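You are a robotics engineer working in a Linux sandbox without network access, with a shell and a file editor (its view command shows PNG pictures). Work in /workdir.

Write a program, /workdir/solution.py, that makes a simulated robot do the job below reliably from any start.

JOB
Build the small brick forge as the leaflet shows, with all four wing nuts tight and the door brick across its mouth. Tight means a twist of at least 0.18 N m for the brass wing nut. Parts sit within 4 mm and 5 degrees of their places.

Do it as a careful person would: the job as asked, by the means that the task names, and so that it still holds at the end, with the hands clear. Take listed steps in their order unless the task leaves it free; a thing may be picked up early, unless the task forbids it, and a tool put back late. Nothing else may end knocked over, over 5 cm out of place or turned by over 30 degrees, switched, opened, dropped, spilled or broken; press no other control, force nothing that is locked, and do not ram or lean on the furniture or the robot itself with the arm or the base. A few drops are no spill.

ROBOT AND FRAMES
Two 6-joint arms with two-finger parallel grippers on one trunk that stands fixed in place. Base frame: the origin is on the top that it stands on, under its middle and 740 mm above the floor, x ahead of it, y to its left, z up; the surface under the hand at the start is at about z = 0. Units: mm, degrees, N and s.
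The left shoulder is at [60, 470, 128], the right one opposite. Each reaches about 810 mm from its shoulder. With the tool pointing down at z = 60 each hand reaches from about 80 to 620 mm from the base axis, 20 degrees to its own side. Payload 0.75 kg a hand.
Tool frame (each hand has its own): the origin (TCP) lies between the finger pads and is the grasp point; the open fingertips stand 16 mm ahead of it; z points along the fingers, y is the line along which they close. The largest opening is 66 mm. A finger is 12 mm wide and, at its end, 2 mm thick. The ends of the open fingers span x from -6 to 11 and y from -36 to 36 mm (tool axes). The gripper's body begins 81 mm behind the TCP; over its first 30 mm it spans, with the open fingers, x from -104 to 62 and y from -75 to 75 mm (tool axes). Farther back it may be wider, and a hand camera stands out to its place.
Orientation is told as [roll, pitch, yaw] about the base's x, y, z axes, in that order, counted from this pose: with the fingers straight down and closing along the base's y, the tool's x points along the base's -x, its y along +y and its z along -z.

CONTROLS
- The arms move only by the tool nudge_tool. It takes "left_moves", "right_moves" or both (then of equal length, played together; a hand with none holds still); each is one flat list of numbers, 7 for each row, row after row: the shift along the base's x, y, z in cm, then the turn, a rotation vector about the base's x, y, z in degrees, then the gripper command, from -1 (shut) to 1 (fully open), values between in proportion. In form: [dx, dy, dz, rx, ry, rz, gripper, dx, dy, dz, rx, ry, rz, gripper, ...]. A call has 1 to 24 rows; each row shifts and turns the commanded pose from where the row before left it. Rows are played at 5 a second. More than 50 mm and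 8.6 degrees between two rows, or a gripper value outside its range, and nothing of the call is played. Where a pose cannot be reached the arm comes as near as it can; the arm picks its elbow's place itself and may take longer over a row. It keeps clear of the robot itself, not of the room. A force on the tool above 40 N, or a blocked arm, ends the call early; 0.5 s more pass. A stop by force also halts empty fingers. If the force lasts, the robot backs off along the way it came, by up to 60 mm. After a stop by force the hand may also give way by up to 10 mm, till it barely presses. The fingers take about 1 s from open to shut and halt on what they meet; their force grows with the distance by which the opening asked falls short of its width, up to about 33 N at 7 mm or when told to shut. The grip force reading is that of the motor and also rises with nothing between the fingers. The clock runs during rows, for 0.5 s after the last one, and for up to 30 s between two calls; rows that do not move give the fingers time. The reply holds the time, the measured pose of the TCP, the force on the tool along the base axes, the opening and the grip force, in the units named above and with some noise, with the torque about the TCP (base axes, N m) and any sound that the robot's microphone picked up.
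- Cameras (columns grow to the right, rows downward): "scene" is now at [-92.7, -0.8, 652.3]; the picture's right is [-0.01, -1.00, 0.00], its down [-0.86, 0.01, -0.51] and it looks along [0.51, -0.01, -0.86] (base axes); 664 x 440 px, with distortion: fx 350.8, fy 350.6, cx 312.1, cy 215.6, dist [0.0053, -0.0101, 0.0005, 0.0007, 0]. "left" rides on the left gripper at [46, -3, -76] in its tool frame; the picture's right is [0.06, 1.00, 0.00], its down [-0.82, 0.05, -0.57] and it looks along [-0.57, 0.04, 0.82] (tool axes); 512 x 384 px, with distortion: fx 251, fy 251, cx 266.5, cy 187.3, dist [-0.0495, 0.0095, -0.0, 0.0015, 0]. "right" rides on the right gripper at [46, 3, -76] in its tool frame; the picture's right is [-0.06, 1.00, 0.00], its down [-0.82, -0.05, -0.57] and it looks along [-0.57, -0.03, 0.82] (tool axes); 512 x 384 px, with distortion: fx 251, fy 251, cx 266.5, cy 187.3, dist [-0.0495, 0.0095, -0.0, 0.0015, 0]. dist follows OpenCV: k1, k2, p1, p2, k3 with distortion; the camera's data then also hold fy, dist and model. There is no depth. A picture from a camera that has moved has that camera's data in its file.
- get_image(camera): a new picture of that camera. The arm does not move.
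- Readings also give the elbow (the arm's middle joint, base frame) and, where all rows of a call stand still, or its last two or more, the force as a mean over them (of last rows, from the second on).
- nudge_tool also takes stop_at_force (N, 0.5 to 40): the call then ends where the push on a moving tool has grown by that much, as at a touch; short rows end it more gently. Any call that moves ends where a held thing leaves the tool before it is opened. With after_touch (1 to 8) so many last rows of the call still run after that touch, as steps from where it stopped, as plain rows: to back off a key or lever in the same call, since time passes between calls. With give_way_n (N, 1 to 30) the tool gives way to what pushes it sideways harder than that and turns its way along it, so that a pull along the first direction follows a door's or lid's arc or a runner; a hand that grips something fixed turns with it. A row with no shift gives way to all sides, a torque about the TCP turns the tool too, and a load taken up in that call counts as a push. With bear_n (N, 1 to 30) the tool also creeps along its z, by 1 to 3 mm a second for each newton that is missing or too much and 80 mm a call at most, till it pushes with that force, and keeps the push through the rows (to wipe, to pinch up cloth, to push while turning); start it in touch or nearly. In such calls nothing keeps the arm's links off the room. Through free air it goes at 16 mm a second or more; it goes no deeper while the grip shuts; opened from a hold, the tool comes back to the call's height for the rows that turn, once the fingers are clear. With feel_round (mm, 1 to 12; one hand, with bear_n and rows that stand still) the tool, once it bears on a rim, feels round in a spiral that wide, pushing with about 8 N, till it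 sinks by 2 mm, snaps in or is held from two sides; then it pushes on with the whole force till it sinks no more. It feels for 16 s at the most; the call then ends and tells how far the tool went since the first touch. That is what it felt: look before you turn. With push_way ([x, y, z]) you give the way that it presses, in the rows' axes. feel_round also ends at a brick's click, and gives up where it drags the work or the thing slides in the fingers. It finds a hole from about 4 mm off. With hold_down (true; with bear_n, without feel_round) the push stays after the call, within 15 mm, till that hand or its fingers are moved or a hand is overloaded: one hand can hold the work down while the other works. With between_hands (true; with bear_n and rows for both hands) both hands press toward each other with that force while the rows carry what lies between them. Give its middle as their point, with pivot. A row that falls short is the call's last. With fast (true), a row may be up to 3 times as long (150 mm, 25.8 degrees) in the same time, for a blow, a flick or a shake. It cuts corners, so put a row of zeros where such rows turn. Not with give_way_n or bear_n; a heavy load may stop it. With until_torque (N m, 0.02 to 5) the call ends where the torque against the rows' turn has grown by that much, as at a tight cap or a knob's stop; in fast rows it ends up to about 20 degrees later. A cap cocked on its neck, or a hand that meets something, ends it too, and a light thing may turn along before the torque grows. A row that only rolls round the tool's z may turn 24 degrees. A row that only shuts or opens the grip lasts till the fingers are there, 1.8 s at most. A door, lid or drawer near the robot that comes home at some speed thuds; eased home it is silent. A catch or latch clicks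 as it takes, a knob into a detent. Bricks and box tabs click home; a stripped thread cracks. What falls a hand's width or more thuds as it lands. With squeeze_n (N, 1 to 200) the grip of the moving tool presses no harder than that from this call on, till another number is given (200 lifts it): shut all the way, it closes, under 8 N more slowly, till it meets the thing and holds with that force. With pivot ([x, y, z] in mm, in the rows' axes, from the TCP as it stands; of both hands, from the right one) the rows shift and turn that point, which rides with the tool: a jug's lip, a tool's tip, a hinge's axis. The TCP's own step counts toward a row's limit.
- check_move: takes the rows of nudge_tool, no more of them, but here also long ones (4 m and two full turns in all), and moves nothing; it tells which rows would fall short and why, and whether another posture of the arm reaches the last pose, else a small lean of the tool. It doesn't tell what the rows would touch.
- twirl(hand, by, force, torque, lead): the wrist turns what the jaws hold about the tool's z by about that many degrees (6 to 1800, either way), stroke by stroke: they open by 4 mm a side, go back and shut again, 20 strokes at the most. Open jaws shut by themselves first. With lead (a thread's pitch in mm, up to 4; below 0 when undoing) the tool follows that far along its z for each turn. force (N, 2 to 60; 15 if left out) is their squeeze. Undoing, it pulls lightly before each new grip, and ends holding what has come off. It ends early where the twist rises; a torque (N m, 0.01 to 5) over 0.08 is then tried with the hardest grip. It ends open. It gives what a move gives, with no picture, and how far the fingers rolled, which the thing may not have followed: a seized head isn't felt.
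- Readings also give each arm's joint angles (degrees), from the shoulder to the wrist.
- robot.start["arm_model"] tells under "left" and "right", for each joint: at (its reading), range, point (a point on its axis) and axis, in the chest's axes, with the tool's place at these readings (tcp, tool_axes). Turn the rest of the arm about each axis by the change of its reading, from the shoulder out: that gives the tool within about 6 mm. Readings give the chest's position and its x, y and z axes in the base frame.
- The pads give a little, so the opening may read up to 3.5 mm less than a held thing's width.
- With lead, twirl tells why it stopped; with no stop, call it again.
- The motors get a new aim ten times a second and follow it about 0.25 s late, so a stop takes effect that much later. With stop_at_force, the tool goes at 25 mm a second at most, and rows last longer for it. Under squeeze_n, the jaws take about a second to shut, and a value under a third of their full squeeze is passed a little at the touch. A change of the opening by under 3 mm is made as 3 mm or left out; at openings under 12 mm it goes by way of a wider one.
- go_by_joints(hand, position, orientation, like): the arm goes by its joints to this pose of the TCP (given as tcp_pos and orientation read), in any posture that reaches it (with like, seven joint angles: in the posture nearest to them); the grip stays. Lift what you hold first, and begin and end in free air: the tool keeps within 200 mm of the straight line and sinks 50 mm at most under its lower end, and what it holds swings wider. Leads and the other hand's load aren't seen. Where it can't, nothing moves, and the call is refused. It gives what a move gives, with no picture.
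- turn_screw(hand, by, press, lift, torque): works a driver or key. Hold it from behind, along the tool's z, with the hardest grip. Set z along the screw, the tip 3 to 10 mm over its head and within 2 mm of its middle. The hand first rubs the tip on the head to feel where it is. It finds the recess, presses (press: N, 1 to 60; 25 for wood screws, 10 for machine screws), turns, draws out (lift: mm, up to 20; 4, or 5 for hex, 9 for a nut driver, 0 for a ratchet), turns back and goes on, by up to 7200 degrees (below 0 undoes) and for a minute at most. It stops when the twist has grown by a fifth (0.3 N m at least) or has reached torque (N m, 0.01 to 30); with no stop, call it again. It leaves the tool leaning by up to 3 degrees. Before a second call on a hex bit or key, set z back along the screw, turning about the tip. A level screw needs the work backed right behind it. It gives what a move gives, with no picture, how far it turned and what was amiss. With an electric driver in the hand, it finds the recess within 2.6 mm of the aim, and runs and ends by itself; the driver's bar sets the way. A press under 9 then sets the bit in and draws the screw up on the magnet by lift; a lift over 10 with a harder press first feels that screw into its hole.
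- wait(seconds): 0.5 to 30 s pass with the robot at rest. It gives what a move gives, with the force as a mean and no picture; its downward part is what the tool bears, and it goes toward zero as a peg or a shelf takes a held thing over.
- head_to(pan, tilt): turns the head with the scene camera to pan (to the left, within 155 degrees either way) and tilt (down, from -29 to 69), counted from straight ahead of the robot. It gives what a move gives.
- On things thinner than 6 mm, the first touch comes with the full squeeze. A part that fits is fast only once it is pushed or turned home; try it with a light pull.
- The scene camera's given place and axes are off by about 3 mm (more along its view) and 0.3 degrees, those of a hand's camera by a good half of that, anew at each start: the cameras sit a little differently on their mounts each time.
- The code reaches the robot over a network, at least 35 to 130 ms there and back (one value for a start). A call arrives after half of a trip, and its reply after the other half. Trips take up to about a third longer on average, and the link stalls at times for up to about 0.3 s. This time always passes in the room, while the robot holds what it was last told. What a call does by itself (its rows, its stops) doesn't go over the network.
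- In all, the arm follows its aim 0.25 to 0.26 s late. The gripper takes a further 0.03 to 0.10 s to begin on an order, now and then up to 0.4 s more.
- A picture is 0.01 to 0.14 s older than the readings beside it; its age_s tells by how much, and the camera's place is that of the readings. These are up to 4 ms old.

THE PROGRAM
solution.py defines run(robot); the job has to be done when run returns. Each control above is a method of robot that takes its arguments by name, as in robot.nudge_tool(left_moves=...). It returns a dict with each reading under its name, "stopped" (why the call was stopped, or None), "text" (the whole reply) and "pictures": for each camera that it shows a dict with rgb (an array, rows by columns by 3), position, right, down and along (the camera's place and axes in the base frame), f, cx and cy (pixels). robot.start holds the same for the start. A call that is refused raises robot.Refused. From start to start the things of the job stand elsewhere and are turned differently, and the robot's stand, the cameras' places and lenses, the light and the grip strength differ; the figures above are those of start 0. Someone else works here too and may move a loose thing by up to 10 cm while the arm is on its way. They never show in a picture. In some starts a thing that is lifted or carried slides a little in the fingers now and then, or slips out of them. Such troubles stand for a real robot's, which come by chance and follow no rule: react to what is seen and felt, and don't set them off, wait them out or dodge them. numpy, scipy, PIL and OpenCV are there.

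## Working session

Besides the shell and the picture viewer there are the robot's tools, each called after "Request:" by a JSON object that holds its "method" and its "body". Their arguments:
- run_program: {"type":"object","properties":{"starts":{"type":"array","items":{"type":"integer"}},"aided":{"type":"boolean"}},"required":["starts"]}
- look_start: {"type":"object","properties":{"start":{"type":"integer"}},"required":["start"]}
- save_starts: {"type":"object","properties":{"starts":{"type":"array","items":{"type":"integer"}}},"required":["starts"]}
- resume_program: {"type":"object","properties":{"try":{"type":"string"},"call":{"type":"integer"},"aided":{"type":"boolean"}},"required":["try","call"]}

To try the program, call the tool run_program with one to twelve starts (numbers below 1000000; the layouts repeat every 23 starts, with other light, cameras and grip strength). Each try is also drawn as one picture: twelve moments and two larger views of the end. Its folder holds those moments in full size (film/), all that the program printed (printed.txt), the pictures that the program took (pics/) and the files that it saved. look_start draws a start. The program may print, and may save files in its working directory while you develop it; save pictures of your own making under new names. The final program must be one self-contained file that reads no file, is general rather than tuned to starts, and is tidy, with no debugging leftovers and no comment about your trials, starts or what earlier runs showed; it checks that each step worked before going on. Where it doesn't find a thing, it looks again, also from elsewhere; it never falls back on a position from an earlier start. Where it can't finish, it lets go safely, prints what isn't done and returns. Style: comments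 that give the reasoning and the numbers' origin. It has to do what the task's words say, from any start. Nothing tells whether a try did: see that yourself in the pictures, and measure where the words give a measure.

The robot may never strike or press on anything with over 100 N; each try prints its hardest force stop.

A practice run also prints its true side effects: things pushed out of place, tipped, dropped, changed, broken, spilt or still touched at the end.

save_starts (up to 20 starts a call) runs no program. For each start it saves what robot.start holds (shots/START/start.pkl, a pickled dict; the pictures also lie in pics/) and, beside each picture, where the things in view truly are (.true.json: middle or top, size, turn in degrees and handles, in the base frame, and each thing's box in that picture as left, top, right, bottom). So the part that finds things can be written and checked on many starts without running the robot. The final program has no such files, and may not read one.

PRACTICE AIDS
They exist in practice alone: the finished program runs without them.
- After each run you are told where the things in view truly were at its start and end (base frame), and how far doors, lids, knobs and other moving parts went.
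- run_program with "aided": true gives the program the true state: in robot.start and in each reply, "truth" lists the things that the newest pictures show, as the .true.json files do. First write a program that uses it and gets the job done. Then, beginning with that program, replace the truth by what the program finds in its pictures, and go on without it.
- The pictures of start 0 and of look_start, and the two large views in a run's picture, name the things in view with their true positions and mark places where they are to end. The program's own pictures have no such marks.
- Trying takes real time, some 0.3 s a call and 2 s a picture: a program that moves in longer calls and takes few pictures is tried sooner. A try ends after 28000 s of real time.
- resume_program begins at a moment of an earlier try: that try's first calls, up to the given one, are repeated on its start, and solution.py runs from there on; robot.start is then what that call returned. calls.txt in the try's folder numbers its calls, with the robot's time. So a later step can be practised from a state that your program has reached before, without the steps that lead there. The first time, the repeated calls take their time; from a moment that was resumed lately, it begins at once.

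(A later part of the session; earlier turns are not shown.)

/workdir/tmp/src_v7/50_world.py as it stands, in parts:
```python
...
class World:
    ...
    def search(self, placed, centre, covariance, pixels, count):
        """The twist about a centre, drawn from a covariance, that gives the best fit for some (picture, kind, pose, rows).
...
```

View /workdir/tmp/a.png

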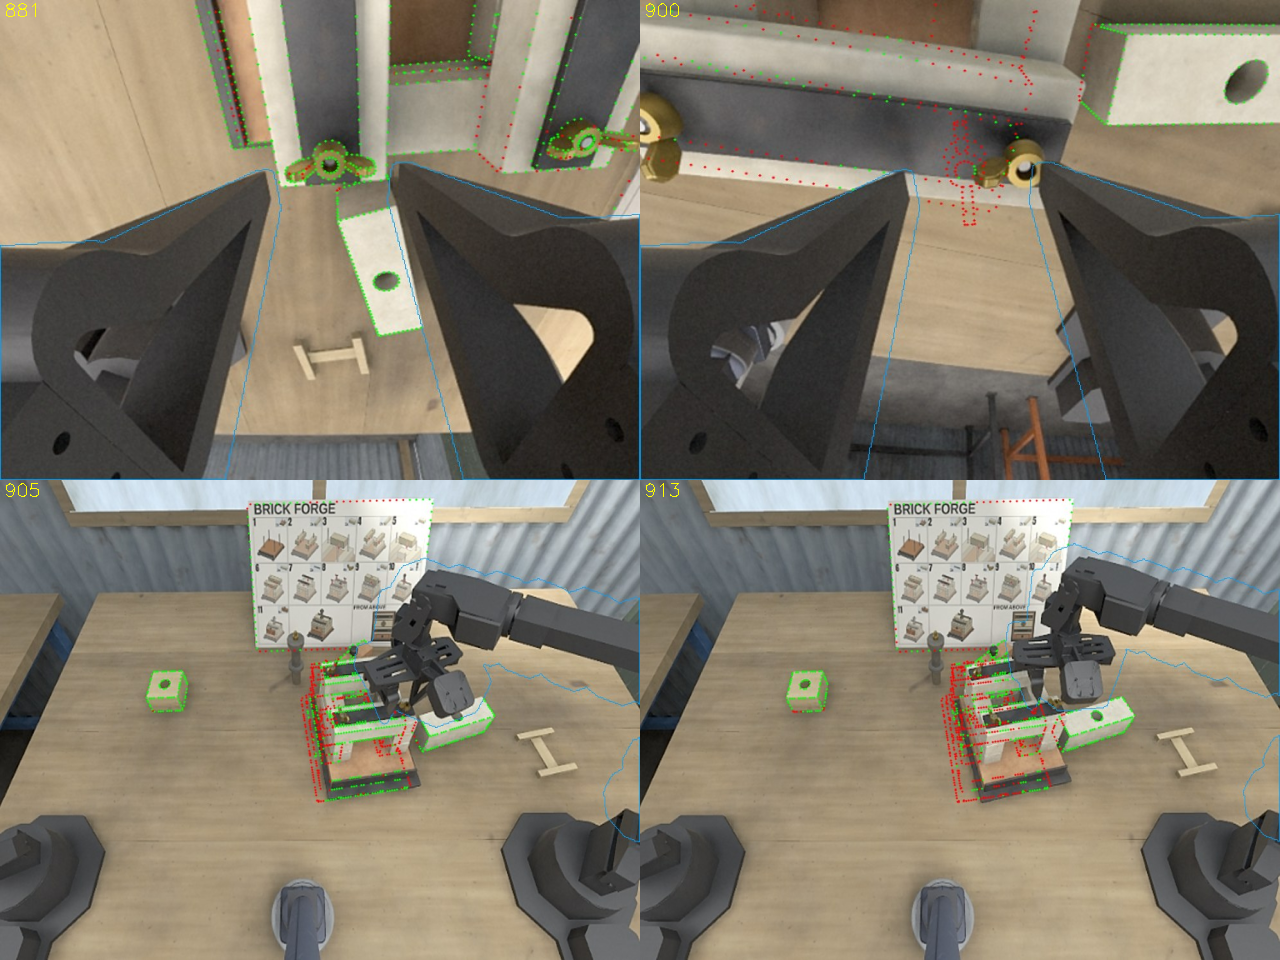

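```bash
cd /workdir; python3 dev/n.py 036_start175 640 735 9 200 | grep -v "look scene" | cut -c1-200; cat src/40_arm.py
```

```text
640 follow 1 10 contact lag [-1.2 0.1 -0.6] at [417.5 -34.5 159. ] q3 47 F [11.8, 14.0, 4.3] w 24.2
641 settle [-1.3 0.1 -0.6 0. 0.3 -0.1] -> [-0.89 0.36 -0.6 -0.06 -0.02 0. ] 1 calls
643 !! nudge_tool stopped in row 5 (right hand): the torque grew by the amount asked ['stopped in row 5 (right hand): the torque grew by the amount asked'] 
643 roll -110 -> -89.3 STOP tips [51.7 -60.1 143.3] [49.4 -58.3 144.5] lean 9.8 q3 47 tw -0.04 w 13.0 12.2
644 roll -89 -> -87.1 tips [49.4 -58.3 144.5] [49.4 -58.1 144.7] lean 9.8 q3 47 tw 0.2 w 12.2 12.5
645 roll -87 -> -83.3 tips [49.4 -58.1 144.7] [49.3 -57.8 144.5] lean 9.9 q3 47 tw 0.31 w 12.5 12.7
646 roll -83 -> -79.4 tips [49.3 -57.8 144.5] [49.1 -56.8 144.8] lean 10.0 q3 47 tw 0.32 w 12.7 13.0
647 roll -79 -> -75.4 tips [49.1 -56.8 144.8] [48.6 -56.1 144.9] lean 10.0 q3 47 tw 0.26 w 13.0 12.5
648 roll -75 -> -73.0 tips [48.6 -56.1 144.9] [48.6 -55.9 145. ] lean 10.2 q3 47 tw 0.53 w 12.5 12.7
650 follow 1 42 lag [-2.1 3.5 4.1] at [418.1 -38.2 184.3] q3 41 F [-11.1, -15.2, -6.2] w 41.9
651 look right corr [-0.1 0. 0. ] 0.0 base:0.75 door b:0.92 roof b:0.76 roof b:0.93 wall b:0.90 strap:0.98 strap:0.81 wall b:0.67 wall b:0.85 burner:0.96 wall b:0.80 wing n:0.89(0.3,23.3)
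651 height 0.87 wing nut@[417.5 -33.1 139.8]/-23 [([342.0, 23.0, 74.0], -88.0)]
651 tighten right wing nut@[417.5 -33.1 139.8]/-23 [[-0.63 -0.77 0.11]
653 follow 1 10 contact lag [-0. 0.6 -0.4] at [416.3 -35.1 159. ] q3 47 F [13.6, 15.9, 4.0] w 23.9
653 settle [-0. 0.6 -0.4 0. 0. 0.2] -> [-0.01 0.57 -0.38 0.03 0.02 0.16] 0 calls
655 !! nudge_tool stopped in row 4 (right hand): the torque grew by the amount asked ['stopped in row 4 (right hand): the torque grew by the amount asked'] 
655 roll -106 -> -84.9 STOP tips [51.1 -59.8 142.8] [47.1 -55.4 143.6] lean 10.1 q3 48 tw -0.07 w 13.0 12.7
657 follow 1 42 lag [-3.6 4.6 3.2] at [419.7 -39.4 185.2] q3 40 F [-11.9, -14.4, -6.1] w 41.6
658 look right corr [-0.1 -0. 0. ] 0.1 base:0.79 door b:0.92 roof b:0.93 strap:0.87 roof b:0.43 wall b:0.82 strap:0.78 burner:0.95 wall b:0.36 wall b:0.67 short :0.20 wall b:0.84 wing n:0.91(0.2,11.7)
658 height 0.97 wing nut@[417.5 -33. 139.9]/-23 [([342.0, 23.0, 74.0], -88.0)]
658 run_down right wing nut@[417.5 -33. 139.9]/-23 [[-0.63 -0.77 0.11]
661 roll -106 -> 89.1 tips [53.1 -59.6 142.7] [55. -69.5 143. ] lean 8.6 q3 47 tw 0.14 w 16.6 15.1
663 follow 1 14 lag [0.8 0.8 0.3] at [415.2 -35.6 188.2] q3 39 F [-11.4, -14.1, -6.1] w 42.1
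664 look right corr [0.1 0.4 0.2] 0.2 burner:0.99 door b:0.70 roof b:0.04 strap:0.05 wall b:0.12 roof b:0.00 wing n:0.15
664 FORGE MOVED [13.3 5.3] [1.0, 1.0, 0.79, 0.86, 0.68, 0.15]
665 look right corr [-0. -0. 0.1] 0.0 burner:0.98 roof b:0.89 door b:0.91 strap:0.84 base:1.00 wall b:1.00 roof b:0.57 wing n:0.89(0.8,24.4)
665 height 1.17 wing nut@[429.1 -16.1 140.1]/161 [([349.0, 33.0, 74.0], -82.0)]
665 run_down right wing nut@[429.1 -16.1 140.1]/161 [[-0.63 -0.77 0.11]
668 !! nudge_tool stopped in row 5 (right hand): the torque grew by the amount asked ['stopped in row 5 (right hand): the torque grew by the amount asked'] 
668 roll -110 -> -70.7 STOP tips [52.3 -59. 144.3] [50.6 -56.9 146.3] lean 10.1 q3 31 tw 0.37 w 17.2 14.8
670 follow 1 14 lag [-1.9 1.3 6.5] at [428.7 -20.2 181.3] q3 19 F [-6.4, -7.7, -3.7] w 41.6
671 look right corr [0.4 0.4 0. ] 0.2 base:0.71 door b:0.93 wall b:0.74 roof b:0.83 roof b:0.55 strap:0.85 wall b:0.65 wing n:0.90(0.6,0.1) strap:0.82 wall b:0.84 wall b:0.67 wing n:0.90(0.3,5.9)
671 height 0.96 wing nut@[428.9 -16.4 139.9]/155 [([349.0, 33.0, 74.0], -83.0)]
671 tighten right wing nut@[428.9 -16.4 139.9]/155 [[-0.63 -0.77 0.11]
673 follow 1 10 contact lag [-0.9 0.5 -0.8] at [428.6 -18.4 159.5] q3 33 F [8.9, 10.0, 1.9] w 23.7
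673 settle [-0.9 0.6 -0.8 0.1 0.2 0.1] -> [-0.9 0.56 -0.79 0.09 0.16 0.07] 0 calls
675 !! nudge_tool stopped in row 4 (right hand): the torque grew by the amount asked ['stopped in row 4 (right hand): the torque grew by the amount asked'] 
675 roll -104 -> -86.1 STOP tips [51.9 -60.2 143. ] [50.4 -59.1 143.9] lean 9.6 q3 33 tw -0.02 w 13.0 12.7
676 roll -86 -> -83.9 tips [50.4 -59.1 143.9] [50.4 -58.9 144. ] lean 9.6 q3 33 tw 0.25 w 12.7 12.7
677 roll -84 -> -80.4 tips [50.4 -58.9 144. ] [50.4 -58.4 144.1] lean 9.7 q3 33 tw 0.31 w 12.7 13.3
678 roll -80 -> -76.5 tips [50.4 -58.4 144.1] [50.3 -57.6 143.8] lean 9.9 q3 33 tw 0.34 w 13.3 13.5
679 roll -77 -> -72.1 tips [50.3 -57.6 143.8] [49.3 -55.4 143.7] lean 10.0 q3 33 tw 0.28 w 13.5 13.0
680 TROUBLE the right arm does not reach that far
680 recover
683 follow 1 14 lag [0.1 0.9 3.5] at [425.7 -16.9 168.5] q3 28 F [-11.0, -14.0, -4.6] w 30.2
683 screw_down wing nut@[428.9 -16.4 139.8]/133
684 follow 1 14 lag [-1.6 -0.3 0.6] at [428.5 -18.7 188.4] q3 35 F [15.2, 18.1, 6.4] w 42.1
685 look right corr [-0.1 -0.1 -0.1] 0.0 base:0.87 door b:0.89 roof b:0.76 wall b:0.80 strap:0.90 roof b:0.44 wall b:0.53 wing n:0.83 strap:0.83 wall b:0.79 wing n:0.84(0.4,20.0)
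685 height 1.24 wing nut@[429. -16.5 140.2]/153 [([349.0, 33.0, 74.0], -83.0)]
685 run_down right wing nut@[429. -16.5 140.2]/153 [[-0.62 -0.77 0.15]
688 roll -102 -> 89.3 tips [53.5 -60.3 143.7] [55. -69.7 144.6] lean 13.0 q3 45 tw 0.13 w 17.2 15.1
690 follow 1 14 lag [1.4 0.1 0.1] at [425.5 -19.2 189. ] q3 36 F [-11.7, -13.7, -6.2] w 42.1
691 look right corr [-0.2 -0.1 0.1] 0.1 door b:0.68 burner:0.99 roof b:0.06 strap:0.04 roof b:0.17 wall b:0.00 wing n:0.21
691 FORGE MOVED [11.3 4. ] [1.0, 0.68, 0.81, 0.65, 0.21]
692 look right corr [-0.1 -0.1 0. ] 0.0 burner:0.99 roof b:0.83 strap:0.67 door b:0.94 roof b:0.53 wall b:1.00 base:0.93 wing n:0.82(0.7,27.1)
692 height 1.32 wing nut@[438.5 -2.5 140.4]/-22 [([355.0, 41.0, 74.0], -78.0)]
692 run_down right wing nut@[438.5 -2.5 140.4]/-22 [[-0.62 -0.77 0.15]
695 !! nudge_tool stopped in row 5 (right hand): the torque grew by the amount asked ['stopped in row 5 (right hand): the torque grew by the amount asked'] 
695 roll -106 -> -61.6 STOP tips [52.5 -59. 143.3] [51.7 -56.8 147.9] lean 14.4 q3 30 tw 0.04 w 17.2 16.1
697 follow 1 14 lag [0.6 -0.9 8.4] at [434.4 -5.9 179.5] q3 20 F [-3.8, -4.4, -1.5] w 41.9
698 look right corr [0.3 -0. 0.3] 0.1 base:0.67 door b:0.92 roof b:0.76 wall b:0.93 strap:0.92 roof b:0.27 wall b:0.73 wing n:0.87 wall b:0.89 strap:0.18 wing n:0.85(0.4,5.3)
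698 height 0.95 wing nut@[438.5 -2.8 140. ]/-34 [([355.0, 41.0, 74.0], -78.0)]
698 tighten right wing nut@[438.5 -2.8 140. ]/-34 [[-0.62 -0.77 0.15]
700 follow 1 10 contact lag [-0.4 -0.3 -1.6] at [437.2 -4.5 160.2] q3 31 F [14.5, 18.0, 5.0] w 23.9
700 settle [-0.4 -0.3 -1.6 -0. 0.2 0.1] -> [-0.41 -0.28 -1.64 -0.01 0.19 0.14] 0 calls
701 follow 1 6 lag [-0.5 -0.4 -1.5] at [437.7 -4. 160.1] q3 31 F [7.2, 8.9, 10.7] w 23.9
702 follow 1 6 lag [0. 0.2 -1.5] at [437.7 -4.1 160.1] q3 31 F [-10.9, -13.8, 0.1] w 23.7
703 follow 1 6 lag [0. 0.1 -1.5] at [437.7 -4.1 160. ] q3 32 F [7.2, 9.3, 14.3] w 24.2
705 !! nudge_tool stopped in row 4 (right hand): the torque grew by the amount asked ['stopped in row 4 (right hand): the torque grew by the amount asked'] 
705 roll -95 -> -78.5 STOP tips [51.7 -60.2 143.2] [52. -61.7 143.9] lean 13.5 q3 31 tw -0.09 w 13.3 13.0
706 roll -79 -> -75.8 tips [52. -61.7 143.9] [52. -61.9 144.2] lean 13.4 q3 31 tw 0.06 w 13.0 13.0
707 roll -76 -> -72.2 tips [52. -61.9 144.2] [51.8 -61.7 144.2] lean 13.4 q3 31 tw 0.15 w 13.0 13.0
708 roll -72 -> -69.9 tips [51.8 -61.7 144.2] [51.8 -61.4 144.4] lean 13.5 q3 31 tw 0.39 w 13.0 13.3
709 roll -70 -> -66.1 tips [51.8 -61.4 144.4] [52. -61.2 144.2] lean 13.5 q3 31 tw 0.43 w 13.3 13.8
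711 TROUBLE the right arm does not reach that far
711 recover
714 follow 1 14 lag [-0.2 0.8 3.2] at [437.9 -8.1 164.3] q3 28 F [-11.5, -15.4, -4.1] w 29.6
714 screw_down wing nut@[438.5 -2.8 139.9]/-53
715 follow 1 42 lag [1.2 -2.8 2.1] at [434.5 -3.4 187.5] q3 34 F [14.5, 18.3, 6.3] w 41.6
716 look right corr [-0. -0.1 -0. ] 0.0 base:0.82 door b:0.96 roof b:0.73 wall b:0.86 strap:0.96 roof b:0.42 wall b:0.76 wing n:0.89 strap:0.72 wall b:0.79 wing n:0.86(0.7,8.0)
716 height 1.57 wing nut@[438.6 -2.9 140.6]/-45 [([355.0, 41.0, 74.0], -78.0)]
716 run_down right wing nut@[438.6 -2.9 140.6]/-45 [[-0.6 -0.77 0.19]
719 !! nudge_tool stopped in row 5 (right hand): the torque grew by the amount asked ['stopped in row 5 (right hand): the torque grew by the amount asked'] 
719 roll -84 -> -40.8 STOP tips [51.3 -58.4 144.4] [54.6 -60.8 146.5] lean 18.2 q3 43 tw 0.08 w 16.6 20.3
721 follow 1 14 lag [0.8 -2.1 2.7] at [435.2 -4.1 186.9] q3 35 F [-11.2, -15.4, -7.2] w 42.1
722 look right corr [0.1 -0. 0.2] 0.0 door b:0.94 strap:0.97 roof b:0.72 burner:0.93 wall b:0.75 wing n:0.70 wall b:0.88 roof b:0.16 strap:0.25 base:0.57 wing n:0.84(0.2,1.4)
722 height 1.43 wing nut@[438.5 -3. 140.5]/-48 [([355.0, 41.0, 74.0], -78.0)]
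722 tighten right wing nut@[438.5 -3. 140.5]/-48 [[-0.6 -0.77 0.19]
724 follow 1 10 contact lag [3.5 1.2 1.4] at [432.9 -6.8 157.4] q3 44 F [6.6, 10.5, 6.6] w 25.5
727 settle [3.7 1.4 1.5 0.9 -0.8 0.2] -> [5.56 -4.02 0.18 0.41 0.06 0.43] 3 calls
730 follow 1 42 lag [-12.3 8.3 -0.6] at [448.1 -14.6 190.2] q3 37 F [-12.3, -15.1, -6.7] w 42.1
731 look right corr [-0.7 -0.3 -0.4] 0.0 base:0.63 door b:0.95 roof b:0.19 wall b:0.36 strap:0.27 wing n:0.73 wall b:0.58 roof b:0.73 strap:0.92 wall b:0.76 wing n:0.46(1.2,2.3)
731 FORGE MOVED [1.3 0.8] [0.69, 0.63, 0.76, 0.91, 0.73, 0.76, 0.98, 0.89, 0.46, 0.73]
732 look right corr [0.1 0. 0. ] 0.0 base:0.71 door b:0.89 roof b:0.81 wall b:0.87 strap:0.98 wall b:0.69 wing n:0.88 roof b:0.71 strap:0.83 wall b:0.80 wing n:0.86(0.3,1.9)
732 height 1.63 wing nut@[440.3 -1.5 140.8]/-46 [([357.0, 42.0, 74.0], -78.0)]
732 tighten right wing nut@[440.3 -1.5 140.8]/-46 [[-0.6 -0.77 0.19]
734 follow 1 10 contact lag [0.3 0.1 -2.3] at [437.9 -4.3 161.3] q3 42 F [9.5, 13.3, 3.5] w 24.2
734 settle [0.3 0.1 -2.3 -0.1 0.1 -0.1] -> [0.33 0.12 -2.3 -0.07 0.06 -0.06] 0 calls
735 follow 1 6 lag [-0.4 0.3 -1.8] at [438.4 -4.5 160.7] q3 42 F [6.5, 8.2, 11.1] w 24.2
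# ---------------------------------------------------------------------------
# An arm: its chain, its errors, its bulk, and moving it in spite of the joints' friction.
# Joint angles are in degrees and turn the same way for both arms.
# ---------------------------------------------------------------------------

# Link sizes as arm_model gives them.
UPPER_ARM, FOREARM, HAND = np.array([59.55, 0, 300.0]), 300.0, 199.7
# The joints' ranges less some room for corrections. The elbow and the wrist stay bent, and
# one way only, so that each pose has one posture and no path meets a singularity.
STRAIGHT = 11.2  # the elbow's angle when the arm is stretched
LOW = np.array([-150, -95, 27, -165, 18, -168.0])
HIGH = np.array([150, 67, 168, 165, 122, 168.0])
# On the way the elbow stays bent by this much: the rows' errors of a few mm must not stretch the arm.
BENT = 38.0
# A joint stops within about this of where its friction should stop it.
SCATTER = np.array([0.06, 0.18, 0.12, 0.06, 0.07, 0.07])
OPEN = 66.0
TIPS = 16 * Z  # the point between the fingertips, in the tool's frame
UNTURNED = np.diag([-1.0, 1, -1])  # the tool's axes at orientation [0, 0, 0]
# The two edges of a finger that outline it for the hand's camera, from its pad, in the tool's axes.
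FINGER_EDGES = (((-0.06, -0.75, 16.27), (-28.12, 6.71, -65.53)), ((7.1, 2.65, 20.24), (17.44, 24.49, -31.09)))


def chain(q):
    """The tool's pose from the shoulder, and each joint's axis and a point on it."""
    a = np.asarray(q) * DEG
    turret = rot(Z * a[0])
    elbow = turret @ rot(Y * a[1]) @ UPPER_ARM
    forearm = turret @ rot(Y * (a[1] + a[2] - math.pi / 2))
    wrist = elbow + FOREARM * forearm[:, 0]
    fork = forearm @ rot(X * a[3]) @ rot(Y * a[4])
    tool = pose(wrist + HAND * fork[:, 0], fork @ rot(X * a[5]) @ rot(Y * math.pi / 2))
    axes = np.array([Z, turret[:, 1], turret[:, 1], forearm[:, 0], fork[:, 1], fork[:, 0]])
    return tool, axes, np.array([0 * Z, 0 * Z, elbow, wrist, wrist, wrist])


def aim_for(q, ways=0):
    """The aims that just move the joints on from q in these ways (1, -1, or 0 to rest). Weight pulls
    a joint off its aim, and friction holds it within a band; at the shoulder both grow with the reach."""
    out = norm(chain(q)[2][3, :2]) / 500
    return q + [0, -1.1 * out, -0.45, 0, 0, 0] + ways * np.array([0.17, 0.35 + 0.45 * out, 0.42, 0.15, 0.24, 0.2])


def solve_chain(T):
    """The angles that bring the tool to a pose given from the shoulder; a straight arm if it is too far."""
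    wrist = T[:3, 3] - HAND * T[:3, 2]
    upper, crook = norm(UPPER_ARM), math.atan2(UPPER_ARM[0], UPPER_ARM[2])
    bend = math.acos(min(1, max(-1, (wrist @ wrist - upper ** 2 - FOREARM ** 2) / (2 * upper * FOREARM))))
    swing = math.atan2(wrist[1], wrist[0])
    lean = (math.atan2(math.hypot(wrist[0], wrist[1]), wrist[2]) - crook
            - math.atan2(FOREARM * math.sin(bend), upper + FOREARM * math.cos(bend)))
    M = (rot(Z * swing) @ rot(Y * (lean + bend + crook - math.pi / 2))).T @ T[:3, :3] @ rot(-Y * math.pi / 2)
    return np.array([swing, lean, bend + crook, math.atan2(M[1, 0], -M[2, 0]),
                     math.acos(min(1, max(-1, M[0, 0]))), math.atan2(M[0, 1], M[0, 2])]) / DEG


@functools.lru_cache(None)
def gripper(width):
    """The rail, racks, camera, bracket, motor and fingers in the tool's frame, measured on pictures of a hand."""
    bracket = [[(x, -y, front), (x, y, front), (x, y, back), (x, -y, back)]
               for x, y, front, back in ((-32, 76, -81, -112), (-110, 29, -100, -150))]
    solids = [box((-32, 32), (-76, 76), (-112, -81), 9), box((-18, 18), (-32, 32), (-81, -72), 9),
              box((32, 63), (-20, 20), (-110, -76), 9), Solid(*bracket, 10), box((-36, 36), (-46, 46), (-190, -112), 15)]
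    for s in (1, -1):
        def ring(x, y, z):
            return [(a * x, s * (width / 2 + b), z) for a, b in ((-1, y[0]), (1, y[0]), (1, y[1]), (-1, y[1]))]
        solids += [Solid(ring(6, (0, 2.5), 16), ring(30, (3, 26), -52)), Solid(ring(30, (3, 26), -52), ring(30, (3, 36), -81), 9)]
    return Shape(solids)


def finger_outlines(width):
    """Convex clouds, in the tool's frame, that cover what the hand's camera sees of the fingers."""
    blade = [(6.7, -0.7, 16.8), (-4.5, -0.7, 16), (6.7, 2.5, 16.8), (12.5, 4, -31), (13.5, 27, -33), (-30, 5, -54), (-30, 40, -60)]
    knuckle = [(x, y, z) for x, z in ((17, -40), (28, -48), (28, -60), (18, -62)) for y in (4, 19)]
    root = [(x, y, z) for x, z in ((19, -58), (-30, -54), (-30, -72), (19, -70)) for y in (4.5, 28)]
    return [(np.array(cloud) + Y * width / 2) * [1, s, 1] for cloud in (blade, knuckle, root) for s in (1, -1)]


def find_mount(picture, mount, width, random):
    """Where a hand's camera truly sits, from the outline of its own fingers, and how much of that outline fits."""
    sides = [(np.array(edge) + Y * width / 2) * [1, s, 1] for edge in FINGER_EDGES for s in (1, -1)]
    edges = types.SimpleNamespace(points=np.vstack([a + np.linspace(0.05, 0.85, 20)[:, None] * (b - a) for a, b in sides]),
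                                  tangents=np.repeat([unit(b - a) for a, b in sides], 20, axis=0))
    for mm, blur in ((2.2, 6), (0.8, 3), (0.4, 1.5)):
        mounts = twisted_many(mount, random.normal(size=(2000, 6)) * [mm, mm, mm, 0, 0, 0])
        pixels, normals, _ = picture.outline(edges, np.linalg.inv(mounts), slice(None))
        mount = mounts[picture.edge_support(pixels, normals, blur).mean(1).argmax()]
    for reach in (3, 2, 1.5):
        pixels, normals, Q = picture.outline(edges, inv(mount), slice(None))
        offsets, strengths = picture.find_edges(pixels, normals, reach)
        weights = np.clip((strengths - 0.15) / 0.4, 0, 1) / (1 + (offsets / (0.25 * reach)) ** 2) ** 2
        A = -np.einsum("ni,nij->nj", normals, picture.slopes(Q)) @ mount[:3, :3].T
        mount = pose(np.linalg.solve(A.T @ (A * weights[:, None]) + np.eye(3), A.T @ (weights * offsets))) @ mount
    return mount, np.sort((weights > 0.2).reshape(4, -1).mean(1))[1]


class Trouble(Exception):
    """A step did not come off as planned."""


class Missing(Trouble):
    """A part is nowhere to be seen."""


class Arm:
    ERRORS = 18  # joint offsets, the shoulder's twist, and a twist of the tool that fades as the arm moves on

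    def __init__(self, robot, side):
        self.robot, self.side = robot, side
        self.shoulder = np.array([60.0, 470.0 if side == "left" else -470.0, 128.0])
        self.offsets, self.mounting, self.drift = np.zeros(6), np.zeros(6), np.zeros(6)
        self.at = None  # where these errors lie in the world's state
        self.read(robot.start)
        self.forget_aim()
        self.opening = OPEN
        self.load, self.grip = None, None

    def forget_aim(self):
        """Rows only shift the robot's commanded pose, which is never told. It is guessed, as joint angles."""
        self.aim, self.aim_spread = aim_for(self.q), np.diag((4 * SCATTER) ** 2)

    def read(self, reply):
        R = Rotation.from_euler("xyz", reply[self.side + "_orientation"], degrees=True).as_matrix()
        self.told = pose(reply[self.side + "_tcp_pos"], R @ UNTURNED)
        self.q = solve_chain(pose(-self.shoulder) @ self.told)
        self.width = reply[self.side + "_width"]
        self.reply = reply

    def root(self):
        return twisted(pose(self.shoulder), self.mounting)

    def tool_at(self, q):
        """Where the tool truly is when the joints read q."""
        return twisted(self.root() @ chain(q + self.offsets)[0], self.drift)

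    @property
    def T(self):
        return self.tool_at(self.q)

    def angles_for(self, T):
        return solve_chain(inv(self.root()) @ twisted(T, -self.drift)) - self.offsets

    def reach(self, T):
        """The readings at which the tool is truly at T, or None where it cannot get there."""
        q = self.angles_for(T)
        return q if (q > LOW).all() and (q < HIGH).all() else None

    def joint_twists(self, q):
        """The tool's twist about the origin for one degree of each joint."""
        _, axes, points = chain(q + self.offsets)
        root = self.root()
        axes = axes @ root[:3, :3].T
        return np.vstack([np.cross(move(root, points), axes).T, axes.T]) * DEG

    def slopes(self, size):
        J = np.zeros((6, size))
        J[:, self.at] = np.hstack([self.joint_twists(self.q), lever(self.shoulder), lever(self.T[:3, 3])])
        return J

    def correct(self, step):
        self.offsets, self.mounting, self.drift = np.split(np.r_[self.offsets, self.mounting, self.drift] + step, 3)

    def balls(self, q):
        """The middles of balls of 45 mm radius that cover the upper arm, forearm and wrist."""
        tool, _, points = chain(q)
        elbow, wrist = points[2], points[3]
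        return self.shoulder + np.vstack([np.linspace(0.4 * elbow, elbow, 4), np.linspace(elbow, wrist, 8)[1:],
                                          wrist + 45 * tool[:3, 2]])

    def call(self, name, **arguments):
        reply = getattr(self.robot, name)(**arguments)
        self.read(reply)
        return reply

    def play(self, aims, pace=40.0, rests=1, **options):
        """Takes the joints' aim through a list of angles, at most pace mm a row. Returns why it stopped early."""
        rows, here = [], self.aim
        for aim in aims:
            far, angle = np.max([gap(chain(here + (aim - here) * s)[0], chain(here + (aim - here) * (s + 0.1))[0])
                                 for s in (0, 0.45, 0.9)], 0) * 10
            rolling = np.abs(aim - here)[:5].max() < 1e-6
            # The straighter the elbow, the larger the force that its friction at speed is taken for.
            elbow_pace = 11 * math.sin(np.clip(min(here[2], aim[2]) - STRAIGHT, 12, 90) * DEG)
            count = math.ceil(max(1, far / pace, angle / (min(20, pace / 2) if rolling else min(7.8, pace / 3)),
                                  abs(aim[2] - here[2]) / elbow_pace))
            poses = [chain(q)[0] for q in np.linspace(here, aim, count + 1)]
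            rows += [twist_between(a, b) / [10, 10, 10, DEG, DEG, DEG] for a, b in zip(poses, poses[1:])]
            here = aim
        # Each row is carried out with an error of about 0.5 mm, which stays in the commanded pose.
        wander = np.linalg.inv(lever(-self.tool_at(here)[:3, 3]) @ self.joint_twists(np.maximum(here, LOW - 10)))
        self.aim, self.aim_spread = here, self.aim_spread + len(rows) * wander @ spread(0.5, 0.06) @ wander.T
        rows += [np.zeros(6)] * rests
        for first in range(0, len(rows), 24):
            moves = [float(v) for row in rows[first:first + 24] for v in (*row, 2 * self.opening / OPEN - 1)]
            reply = self.call("nudge_tool", **{self.side + "_moves": moves}, **options)
            if reply["stopped"] or "out of reach" in reply["text"]:
                self.forget_aim()  # the robot goes on from about where the arm is
                return reply["stopped"] or "out of reach"
        return None

    def follow(self, path, pace=40.0, free=True):
        """Leads the joints along a list of angles, each with its aim ahead by its friction."""
        aims, ways = [], np.zeros(6)
        for last, q in zip([self.q, *path], path):
            before, ways = ways, np.clip((q - last) / 0.04, -1, 1)
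            if pace < 20 and np.abs(aim_for(q, ways) - aim_for(q, before)).max() > 0.2:
                aims.append(aim_for(last, ways))
            aims.append(aim_for(q, ways))
        stopped = self.play(aims, pace)
        if stopped:
            raise Trouble(f"the {self.side} arm was stopped: {stopped}")
        if free:
            self.learn_aim(self.q - last, ways, len(path) == 1)

    def learn_aim(self, step, ways, single):
        """A joint that has moved has its aim at the edge of its band; one that stuck has it inside."""
        moved = (np.abs(step) > 0.12) & (single | (step * ways > 0))
        inside = np.clip(self.aim, aim_for(self.q, -0.7), aim_for(self.q, 0.7))
        stuck = ~moved & (np.abs(ways) == 1) & single
        off = np.where(moved, aim_for(self.q, np.sign(step)), inside) - self.aim
        H, S = np.eye(6)[moved | stuck], self.aim_spread
        gain = S @ H.T @ np.linalg.inv(H @ (S + np.diag(0.5 * SCATTER ** 2)) @ H.T)
        self.aim, self.aim_spread = self.aim + gain @ H @ off, S - gain @ H @ S + np.diag(0.3 * SCATTER ** 2)

    def miss(self, goal, point=(0, 0, 0)):
        """The twist from the tool to a goal, told at a point of the tool's frame."""
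        return twist_between(self.T @ pose(point), goal @ pose(point))

    def settle(self, goal, slack, point=(0, 0, 0), tries=8):
        """Brings the tool to a pose. slack is the miss that is just allowed at the point, for each
        part of a twist (mm, degrees). Returns the miss as a multiple of the slack."""
        weights = 1 / (np.asarray(slack, float) * [1, 1, 1, DEG, DEG, DEG])
        for attempt in range(tries + 1):
            miss = weights * self.miss(goal, point)
            # Friction alone reads up to 9 N upward; more than 16 means that the hand rests on something.
            if np.abs(miss).max() < 1 or attempt == tries or self.reply[self.side + "_contact_force"][2] > 16:
                return np.abs(miss).max()
            J = weights[:, None] * lever(-move(self.T, point)) @ self.joint_twists(self.q)
            # Each joint that is moved adds its own scatter, so only those are moved that earn it.
            best, step = np.inf, None
            for chosen in itertools.islice(itertools.product((False, True), repeat=6), 1, None):
                chosen = np.array(chosen)
                part = np.linalg.lstsq(J[:, chosen], miss, rcond=None)[0]
                cost = ((miss - J[:, chosen] @ part) ** 2).sum() + ((J * SCATTER)[:, chosen] ** 2).sum() + (part ** 2).sum() / 50
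                if cost < best:
                    best, step = cost, np.zeros(6)
                    step[chosen] = part
            self.follow([self.q + step])

    def line(self, goal, step=12.0):
        """The angles along a straight line from the tool to a pose."""
        here = self.T
        twist = twist_between(here, goal)
        count = max(1, math.ceil(max(norm(twist[:3]), 200 * norm(twist[3:])) / step))
        return [self.angles_for(twisted(here, twist * (i + 1) / count)) for i in range(count)]

    def arc(self, centre, goal):
        """The angles along a way to a pose that swings round the upright line through a centre."""
        angle = twist_between(self.T, goal)[5] / DEG
        rest = twist_between(self.T, about(centre, -angle) @ goal)
        shares = np.linspace(0, 1, 2 + int(abs(angle) / 10))[1:]
        return [self.angles_for(about(centre, angle * s) @ twisted(self.T, rest * s)) for s in shares]

    def levelled(self, q, up):
        """The angles that leave the wrist where q has it and turn a direction of the tool upward, as far as they can."""
        T = chain(q)[0]
        wrist, up = move(T, -HAND * Z), T[:3, :3] @ unit(up)
        T = pose(wrist, rot(unit(np.cross(up, Z)) * math.acos(min(1, up[2])))) @ pose(-wrist) @ T
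        return np.r_[q[:3], np.clip(solve_chain(T), LOW, HIGH)[3:]]

    def dipped(self, q, depth):
        """The angles after the tool has sunk by a depth with the shoulder's pitch alone. The other
        joints then stay held by their friction, so this short move adds no sideways scatter."""
        twist = lever(-self.tool_at(q)[:3, 3]) @ self.joint_twists(q)[:, 1]
        return q - np.eye(6)[1] * depth / twist[2]

    def short_of(self, T, depth):
        """The pose from which a dip by this depth ends at T."""
        return self.tool_at(self.dipped(self.angles_for(T), -depth))

    def dip(self, depth, pace=9.0, free=False):
        self.follow([self.dipped(self.q, depth)], pace, free)

    def roll(self, angle, **options):
        """Turns the last joint alone to an angle. Returns why it stopped early."""
        return self.play([np.r_[self.aim[:5], angle]], **options)

    def set_aim(self, aim):
        """Goes to an aim that is told outright, which clears what the rows' errors have added up to."""
        T = pose(self.shoulder) @ chain(aim)[0]
        mirror = [-1, 1, 1, -1, 1, -1] if self.side == "left" else 1
        try:
            stopped = self.call("go_by_joints", hand=self.side, position=T[:3, 3].tolist(), like=np.insert(aim * mirror, 2, 0).tolist(),
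                                orientation=Rotation.from_matrix(T[:3, :3] @ UNTURNED).as_euler("xyz", degrees=True).tolist())["stopped"]
            self.forget_aim()
            self.aim = self.aim if stopped else aim
        except self.robot.Refused:
            stopped = self.play([np.r_[aim[:5], self.aim[5]], aim])
        if stopped:
            raise Trouble(f"the {self.side} arm was stopped: {stopped}")

    def bend_elbow(self):
        """From straight the elbow might bend either way, so the wrist is drawn in with the posture told."""
        if self.reply[self.side + "_joint angles"][3] < STRAIGHT + 9:
            inward = unit(self.shoulder - move(self.told, -HAND * Z))
            self.set_aim(aim_for(solve_chain(pose(10 * inward + 5 * Z - self.shoulder) @ self.told)))

    @property
    def twist(self):
        """The torque (N m) with which the hand turns something clockwise."""
        return -self.told[:3, 2] @ self.reply[self.side + "_wrist_torque"]

    def is_empty(self):
        return self.width < self.opening + 3

    def set_opening(self, width):
        self.opening = min(OPEN, max(0.0, width))
        self.play([], rests=2)
```

```bash
cd /workdir; cat > dev/fk.py <<'P'
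import re,sys,glob,numpy as np
rows=[]
for d in sys.argv[1:]:
    mode=None
    for l in open(d+'/notes.txt'):
        m=re.match(r'\[(\d+) \d+s\]\s*(.*)',l)
        if not m: continue
        c,t=int(m[1]),m[2]
        if t.startswith('height'): h=float(t.split()[1]);k=0
        elif t.startswith('run_down'): mode='f'
        elif t.startswith('tighten'): mode='t'
        elif t.startswith('roll') and mode=='f':
            v=re.findall(r'\[([^\]]*)\]',t);a,b=[np.array(x.split(),float) for x in v[:2]]
            rod=np.sign(a[:2])*[51,59];q=re.match(r'roll (\S+) -> (\S+)',t)
            w=re.search(r'lean (\S+) q3 (\S+) tw (\S+) w (\S+) (\S+)',t)
            foot=139+h-0.625*k
            rows.append((d[-12:],c,k,foot-139,*(a[:2]-rod),a[2]-foot,*(b[:2]-rod),b[2]-foot,float(q[2])-float(q[1]),'STOP' in t,*map(float,w.groups())));k+=1
A=np.array([r[1:] for r in rows],float)
print(len(A))
def pc(n,x): print(n,np.percentile(x,[1,10,50,90,99,100]).round(1))
for k in range(7):
    B=A[(A[:,1]==k)&(A[:,2]>3)]
    if len(B): print('k',k,len(B),'z0',np.percentile(B[:,5],[1,10,50,90,100]).round(1),'z1',np.percentile(B[:,8],[1,10,50,90,100]).round(1),'off0',np.percentile(np.hypot(B[:,3],B[:,4]),[50,90,99,100]).round(1),'off1',np.percentile(np.hypot(B[:,6],B[:,7]),[50,90,99,100]).round(1))
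B=A[A[:,2]<=3];print('low',len(B),'z0',np.percentile(B[:,5],[1,10,50,90,100]).round(1),'z1',np.percentile(B[:,8],[1,10,50,90,100]).round(1))
mv=np.hypot(A[:,6]-A[:,3],A[:,7]-A[:,4]);pc('moved',mv)
for r,m in zip(rows,mv):
    if m>5.5 or (r[11] and r[3]>2.2): print(r[0],r[1],'k',r[2],np.round(r[3:11],1),r[11],r[12:],round(m,1))
P
python3 dev/fk.py runs/032_start* runs/035_start* runs/036_start*
```

```text
Traceback (most recent call last):
  File "/workdir/dev/fk.py", line 9, in <module>
    if t.startswith('height'): h=float(t.split()[1]);k=0
                                 ~~~~~^^^^^^^^^^^^^^
ValueError: could not convert string to float: 'left'
```

```bash
cd /workdir; sed -i "s/t.startswith('height'):/t.startswith('height '):/" dev/fk.py; python3 dev/fk.py runs/032_start* runs/035_start* runs/036_start* | cut -c1-200
```

```text
1631
k 0 247 z0 [-4.7 -4.2  3.1  9.4 10.9] z1 [-4.  -2.8  2.3  7.3  9.1] off0 [1.  1.8 2.9 6. ] off1 [ 2.   2.8  3.4 19.1]
k 1 154 z0 [-1.8  0.8  5.5  7.9  9.5] z1 [-0.5  0.8  3.7  5.8  7.3] off0 [1.  1.6 2.6 3. ] off1 [ 2.   2.7  3.  13.5]
k 2 134 z0 [0.6 2.4 5.2 7.4 8.8] z1 [1.1 2.6 4.2 5.3 7.9] off0 [1.2 1.9 2.  2.3] off1 [2.  2.7 3.2 3.5]
k 3 133 z0 [ 0.8  3.2  5.2  7.5 12.8] z1 [0.7 2.8 4.  5.  8.8] off0 [1.8 2.3 2.6 3.5] off1 [ 1.9  2.7  3.3 10.6]
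k 4 130 z0 [-1.2  3.4  5.2  7.8 12.5] z1 [1.8 3.1 4.  5.7 9.7] off0 [2.1 2.8 3.7 4.2] off1 [1.8 2.4 3.2 3.5]
k 5 127 z0 [ 0.9  2.9  5.2  8.3 10.2] z1 [0.3 2.3 3.9 5.2 8.6] off0 [2.3 3.2 3.9 4. ] off1 [1.7 2.3 3.  4.6]
k 6 115 z0 [ 1.4  3.1  5.8  9.4 10.2] z1 [ 0.1  2.9  4.   6.9 10.3] off0 [2.5 3.7 4.6 4.8] off1 [ 1.7  2.3 12.3 19.9]
low 591 z0 [-0.7  1.6  5.6  8.  11.7] z1 [ 0.1  1.9  4.2  6.2 14.7]
moved [ 0.5  1.4  2.9  4.2  6.1 24.7]
032_start117 419 k 6 [  3.3   2.5  -3.4   9.   -2.4   2.2   9.  218.6] False (2.3, 43.0, 0.07, 16.8, 17.1) 7.4
032_start117 695 k 1 [  4.9  -0.7   2.9   9.2  11.4   7.2   3.3 218.5] False (19.7, 44.0, 0.1, 17.4, 18.5) 12.8
032_start117 701 k 0 [  4.7   3.3   5.   -1.4  16.6   9.5  -2.2 227.5] False (19.2, 45.0, 0.1, 19.0, 17.9) 14.0
032_start117 780 k 0 [ 2.6  1.8  2.6  1.6  4.7  3.6  1.6 29.2] True (19.5, 37.0, 0.15, 17.9, 21.0) 3.1
032_start122 402 k 5 [  3.6   3.2   2.4   8.5  -1.9  -1.3   7.7 218.7] False (0.5, 60.0, 0.04, 17.2, 17.3) 6.3
032_start122 664 k 6 [  3.5   4.1   2.2   9.4  -1.4  -0.6   6.6 218.7] False (0.8, 80.0, 0.05, 17.6, 16.6) 6.2
032_start122 799 k 6 [  3.6  -2.5   3.1  10.    2.7  -0.5   5.8 218.5] False (0.7, 64.0, 0.04, 17.4, 16.6) 6.3
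032_start124 802 k 6 [ 3.300e+00 -2.900e+00  2.500e+00  9.000e+00  1.900e+00 -2.000e-01
  7.000e+00  2.189e+02] False (0.7, 63.0, 0.07, 17.6, 17.6) 5.5
032_start125 508 k 5 [  3.8   3.2   0.7   7.2  -1.5  -2.2   3.6 218.6] False (0.4, 47.0, 0.06, 17.5, 16.3) 5.5
032_start125 644 k 6 [  3.2  -1.8   2.8   9.6   3.4  -1.6   8.2 218.6] False (2.5, 46.0, 0.07, 17.5, 16.0) 6.8
032_start127 744 k 5 [  4.2  -1.9   3.4   8.8   1.7  -1.    6.9 219.4] False (0.6, 75.0, 0.07, 16.8, 16.8) 5.7
032_start129 959 k 6 [  3.7  -2.2   2.7   9.3   0.8  -2.1   8.5 219.7] False (0.6, 60.0, 0.03, 17.6, 17.0) 5.7
032_start129 977 k 3 [  1.5  -1.7   2.8   9.5   1.5  -1.8   8.2 219.7] False (0.4, 60.0, 0.04, 17.6, 15.3) 5.6
032_start133 747 k 6 [  3.4  -2.    3.5  10.1   7.7  -9.3   9.9 194.4] True (0.6, 73.0, 0.01, 17.7, 17.7) 16.1
035_start139 484 k 6 [  1.6  -1.4   2.9  10.   16.3 -14.3   8.2 218. ] False (6.0, 43.0, 0.15, 17.2, 18.0) 24.7
035_start140 430 k 6 [  3.3   3.3  -2.9   9.9   0.    2.    8.5 218.6] False (2.1, 43.0, 0.06, 17.2, 17.3) 5.9
035_start140 723 k 0 [ 4.5 -1.2  2.   1.4  3.4  0.6  2.2 54.4] True (19.2, 45.0, 0.05, 17.7, 15.6) 4.8
035_start146 664 k 5 [  0.6   1.6   0.9   2.6   2.6  -5.5  10.6 154.2] True (11.7, 43.0, -0.03, 17.0, 16.6) 6.5
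035_start149 893 k 6 [  3.4  -2.    3.5  10.2   8.4  -9.   10.3 196.5] True (0.7, 62.0, -0.01, 17.7, 17.7) 16.3
035_start160 490 k 6 [  3.   -1.6   2.5   9.6   3.2  -1.1   6.9 218.6] False (6.3, 44.0, 0.06, 16.7, 17.5) 6.0
035_start160 904 k 6 [  3.3  -3.    2.4   9.5   1.4  -1.    6.1 219.5] False (0.9, 93.0, 0.02, 17.5, 17.1) 5.6
036_start168 398 k 6 [  3.1   3.6   2.3  10.   -1.   -1.    8.5 218.5] False (0.5, 60.0, 0.06, 17.1, 17.1) 5.7
036_start175 661 k 0 [  1.    2.1  -0.6   2.7   4.  -10.5   3.  195.1] False (8.6, 47.0, 0.14, 16.6, 15.1) 10.1
036_start175 688 k 0 [  1.2   2.5  -1.3   3.5   4.  -10.7   4.4 191.3] False (13.0, 45.0, 0.13, 17.2, 15.1) 9.5
036_start175 831 k 6 [  3.8   4.8   0.5   9.2  -1.2  -0.5   6.7 219.5] False (0.7, 76.0, 0.05, 17.4, 17.2) 6.1
036_start175 964 k 6 [  3.8  -1.1   3.4   9.2   2.8  -2.1   8.  218.7] False (0.5, 45.0, 0.07, 17.2, 17.2) 6.7
036_start178 491 k 5 [  3.7   3.3  -1.2   9.3  -2.2  -4.    6.1 219. ] False (10.2, 43.0, 0.02, 17.5, 17.0) 6.2
036_start178 495 k 6 [  3.   -2.3  -1.2  -2.8 -17.2 -10.1  -1.  144.9] True (8.9, 44.0, -0.04, 18.7, 17.0) 17.4
036_start179 788 k 4 [  4.6  -2.3   3.5   9.2   1.8  -0.7   8.1 218.6] False (0.7, 73.0, 0.09, 17.5, 17.3) 5.9
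036_start179 896 k 3 [  5.4  -0.3   3.5   8.6   2.9 -10.2   8.8 201. ] True (0.8, 99.0, -0.01, 17.3, 17.1) 14.1
036_start180 482 k 5 [  2.4  -2.    2.8   9.    2.3  -1.1   8.1 218.4] False (0.4, 48.0, 0.04, 17.0, 17.4) 5.8
036_start180 486 k 6 [  1.8  -2.    3.4   9.    2.   -0.8   5.5 219.5] False (0.3, 48.0, 0.03, 17.8, 16.2) 5.8
```

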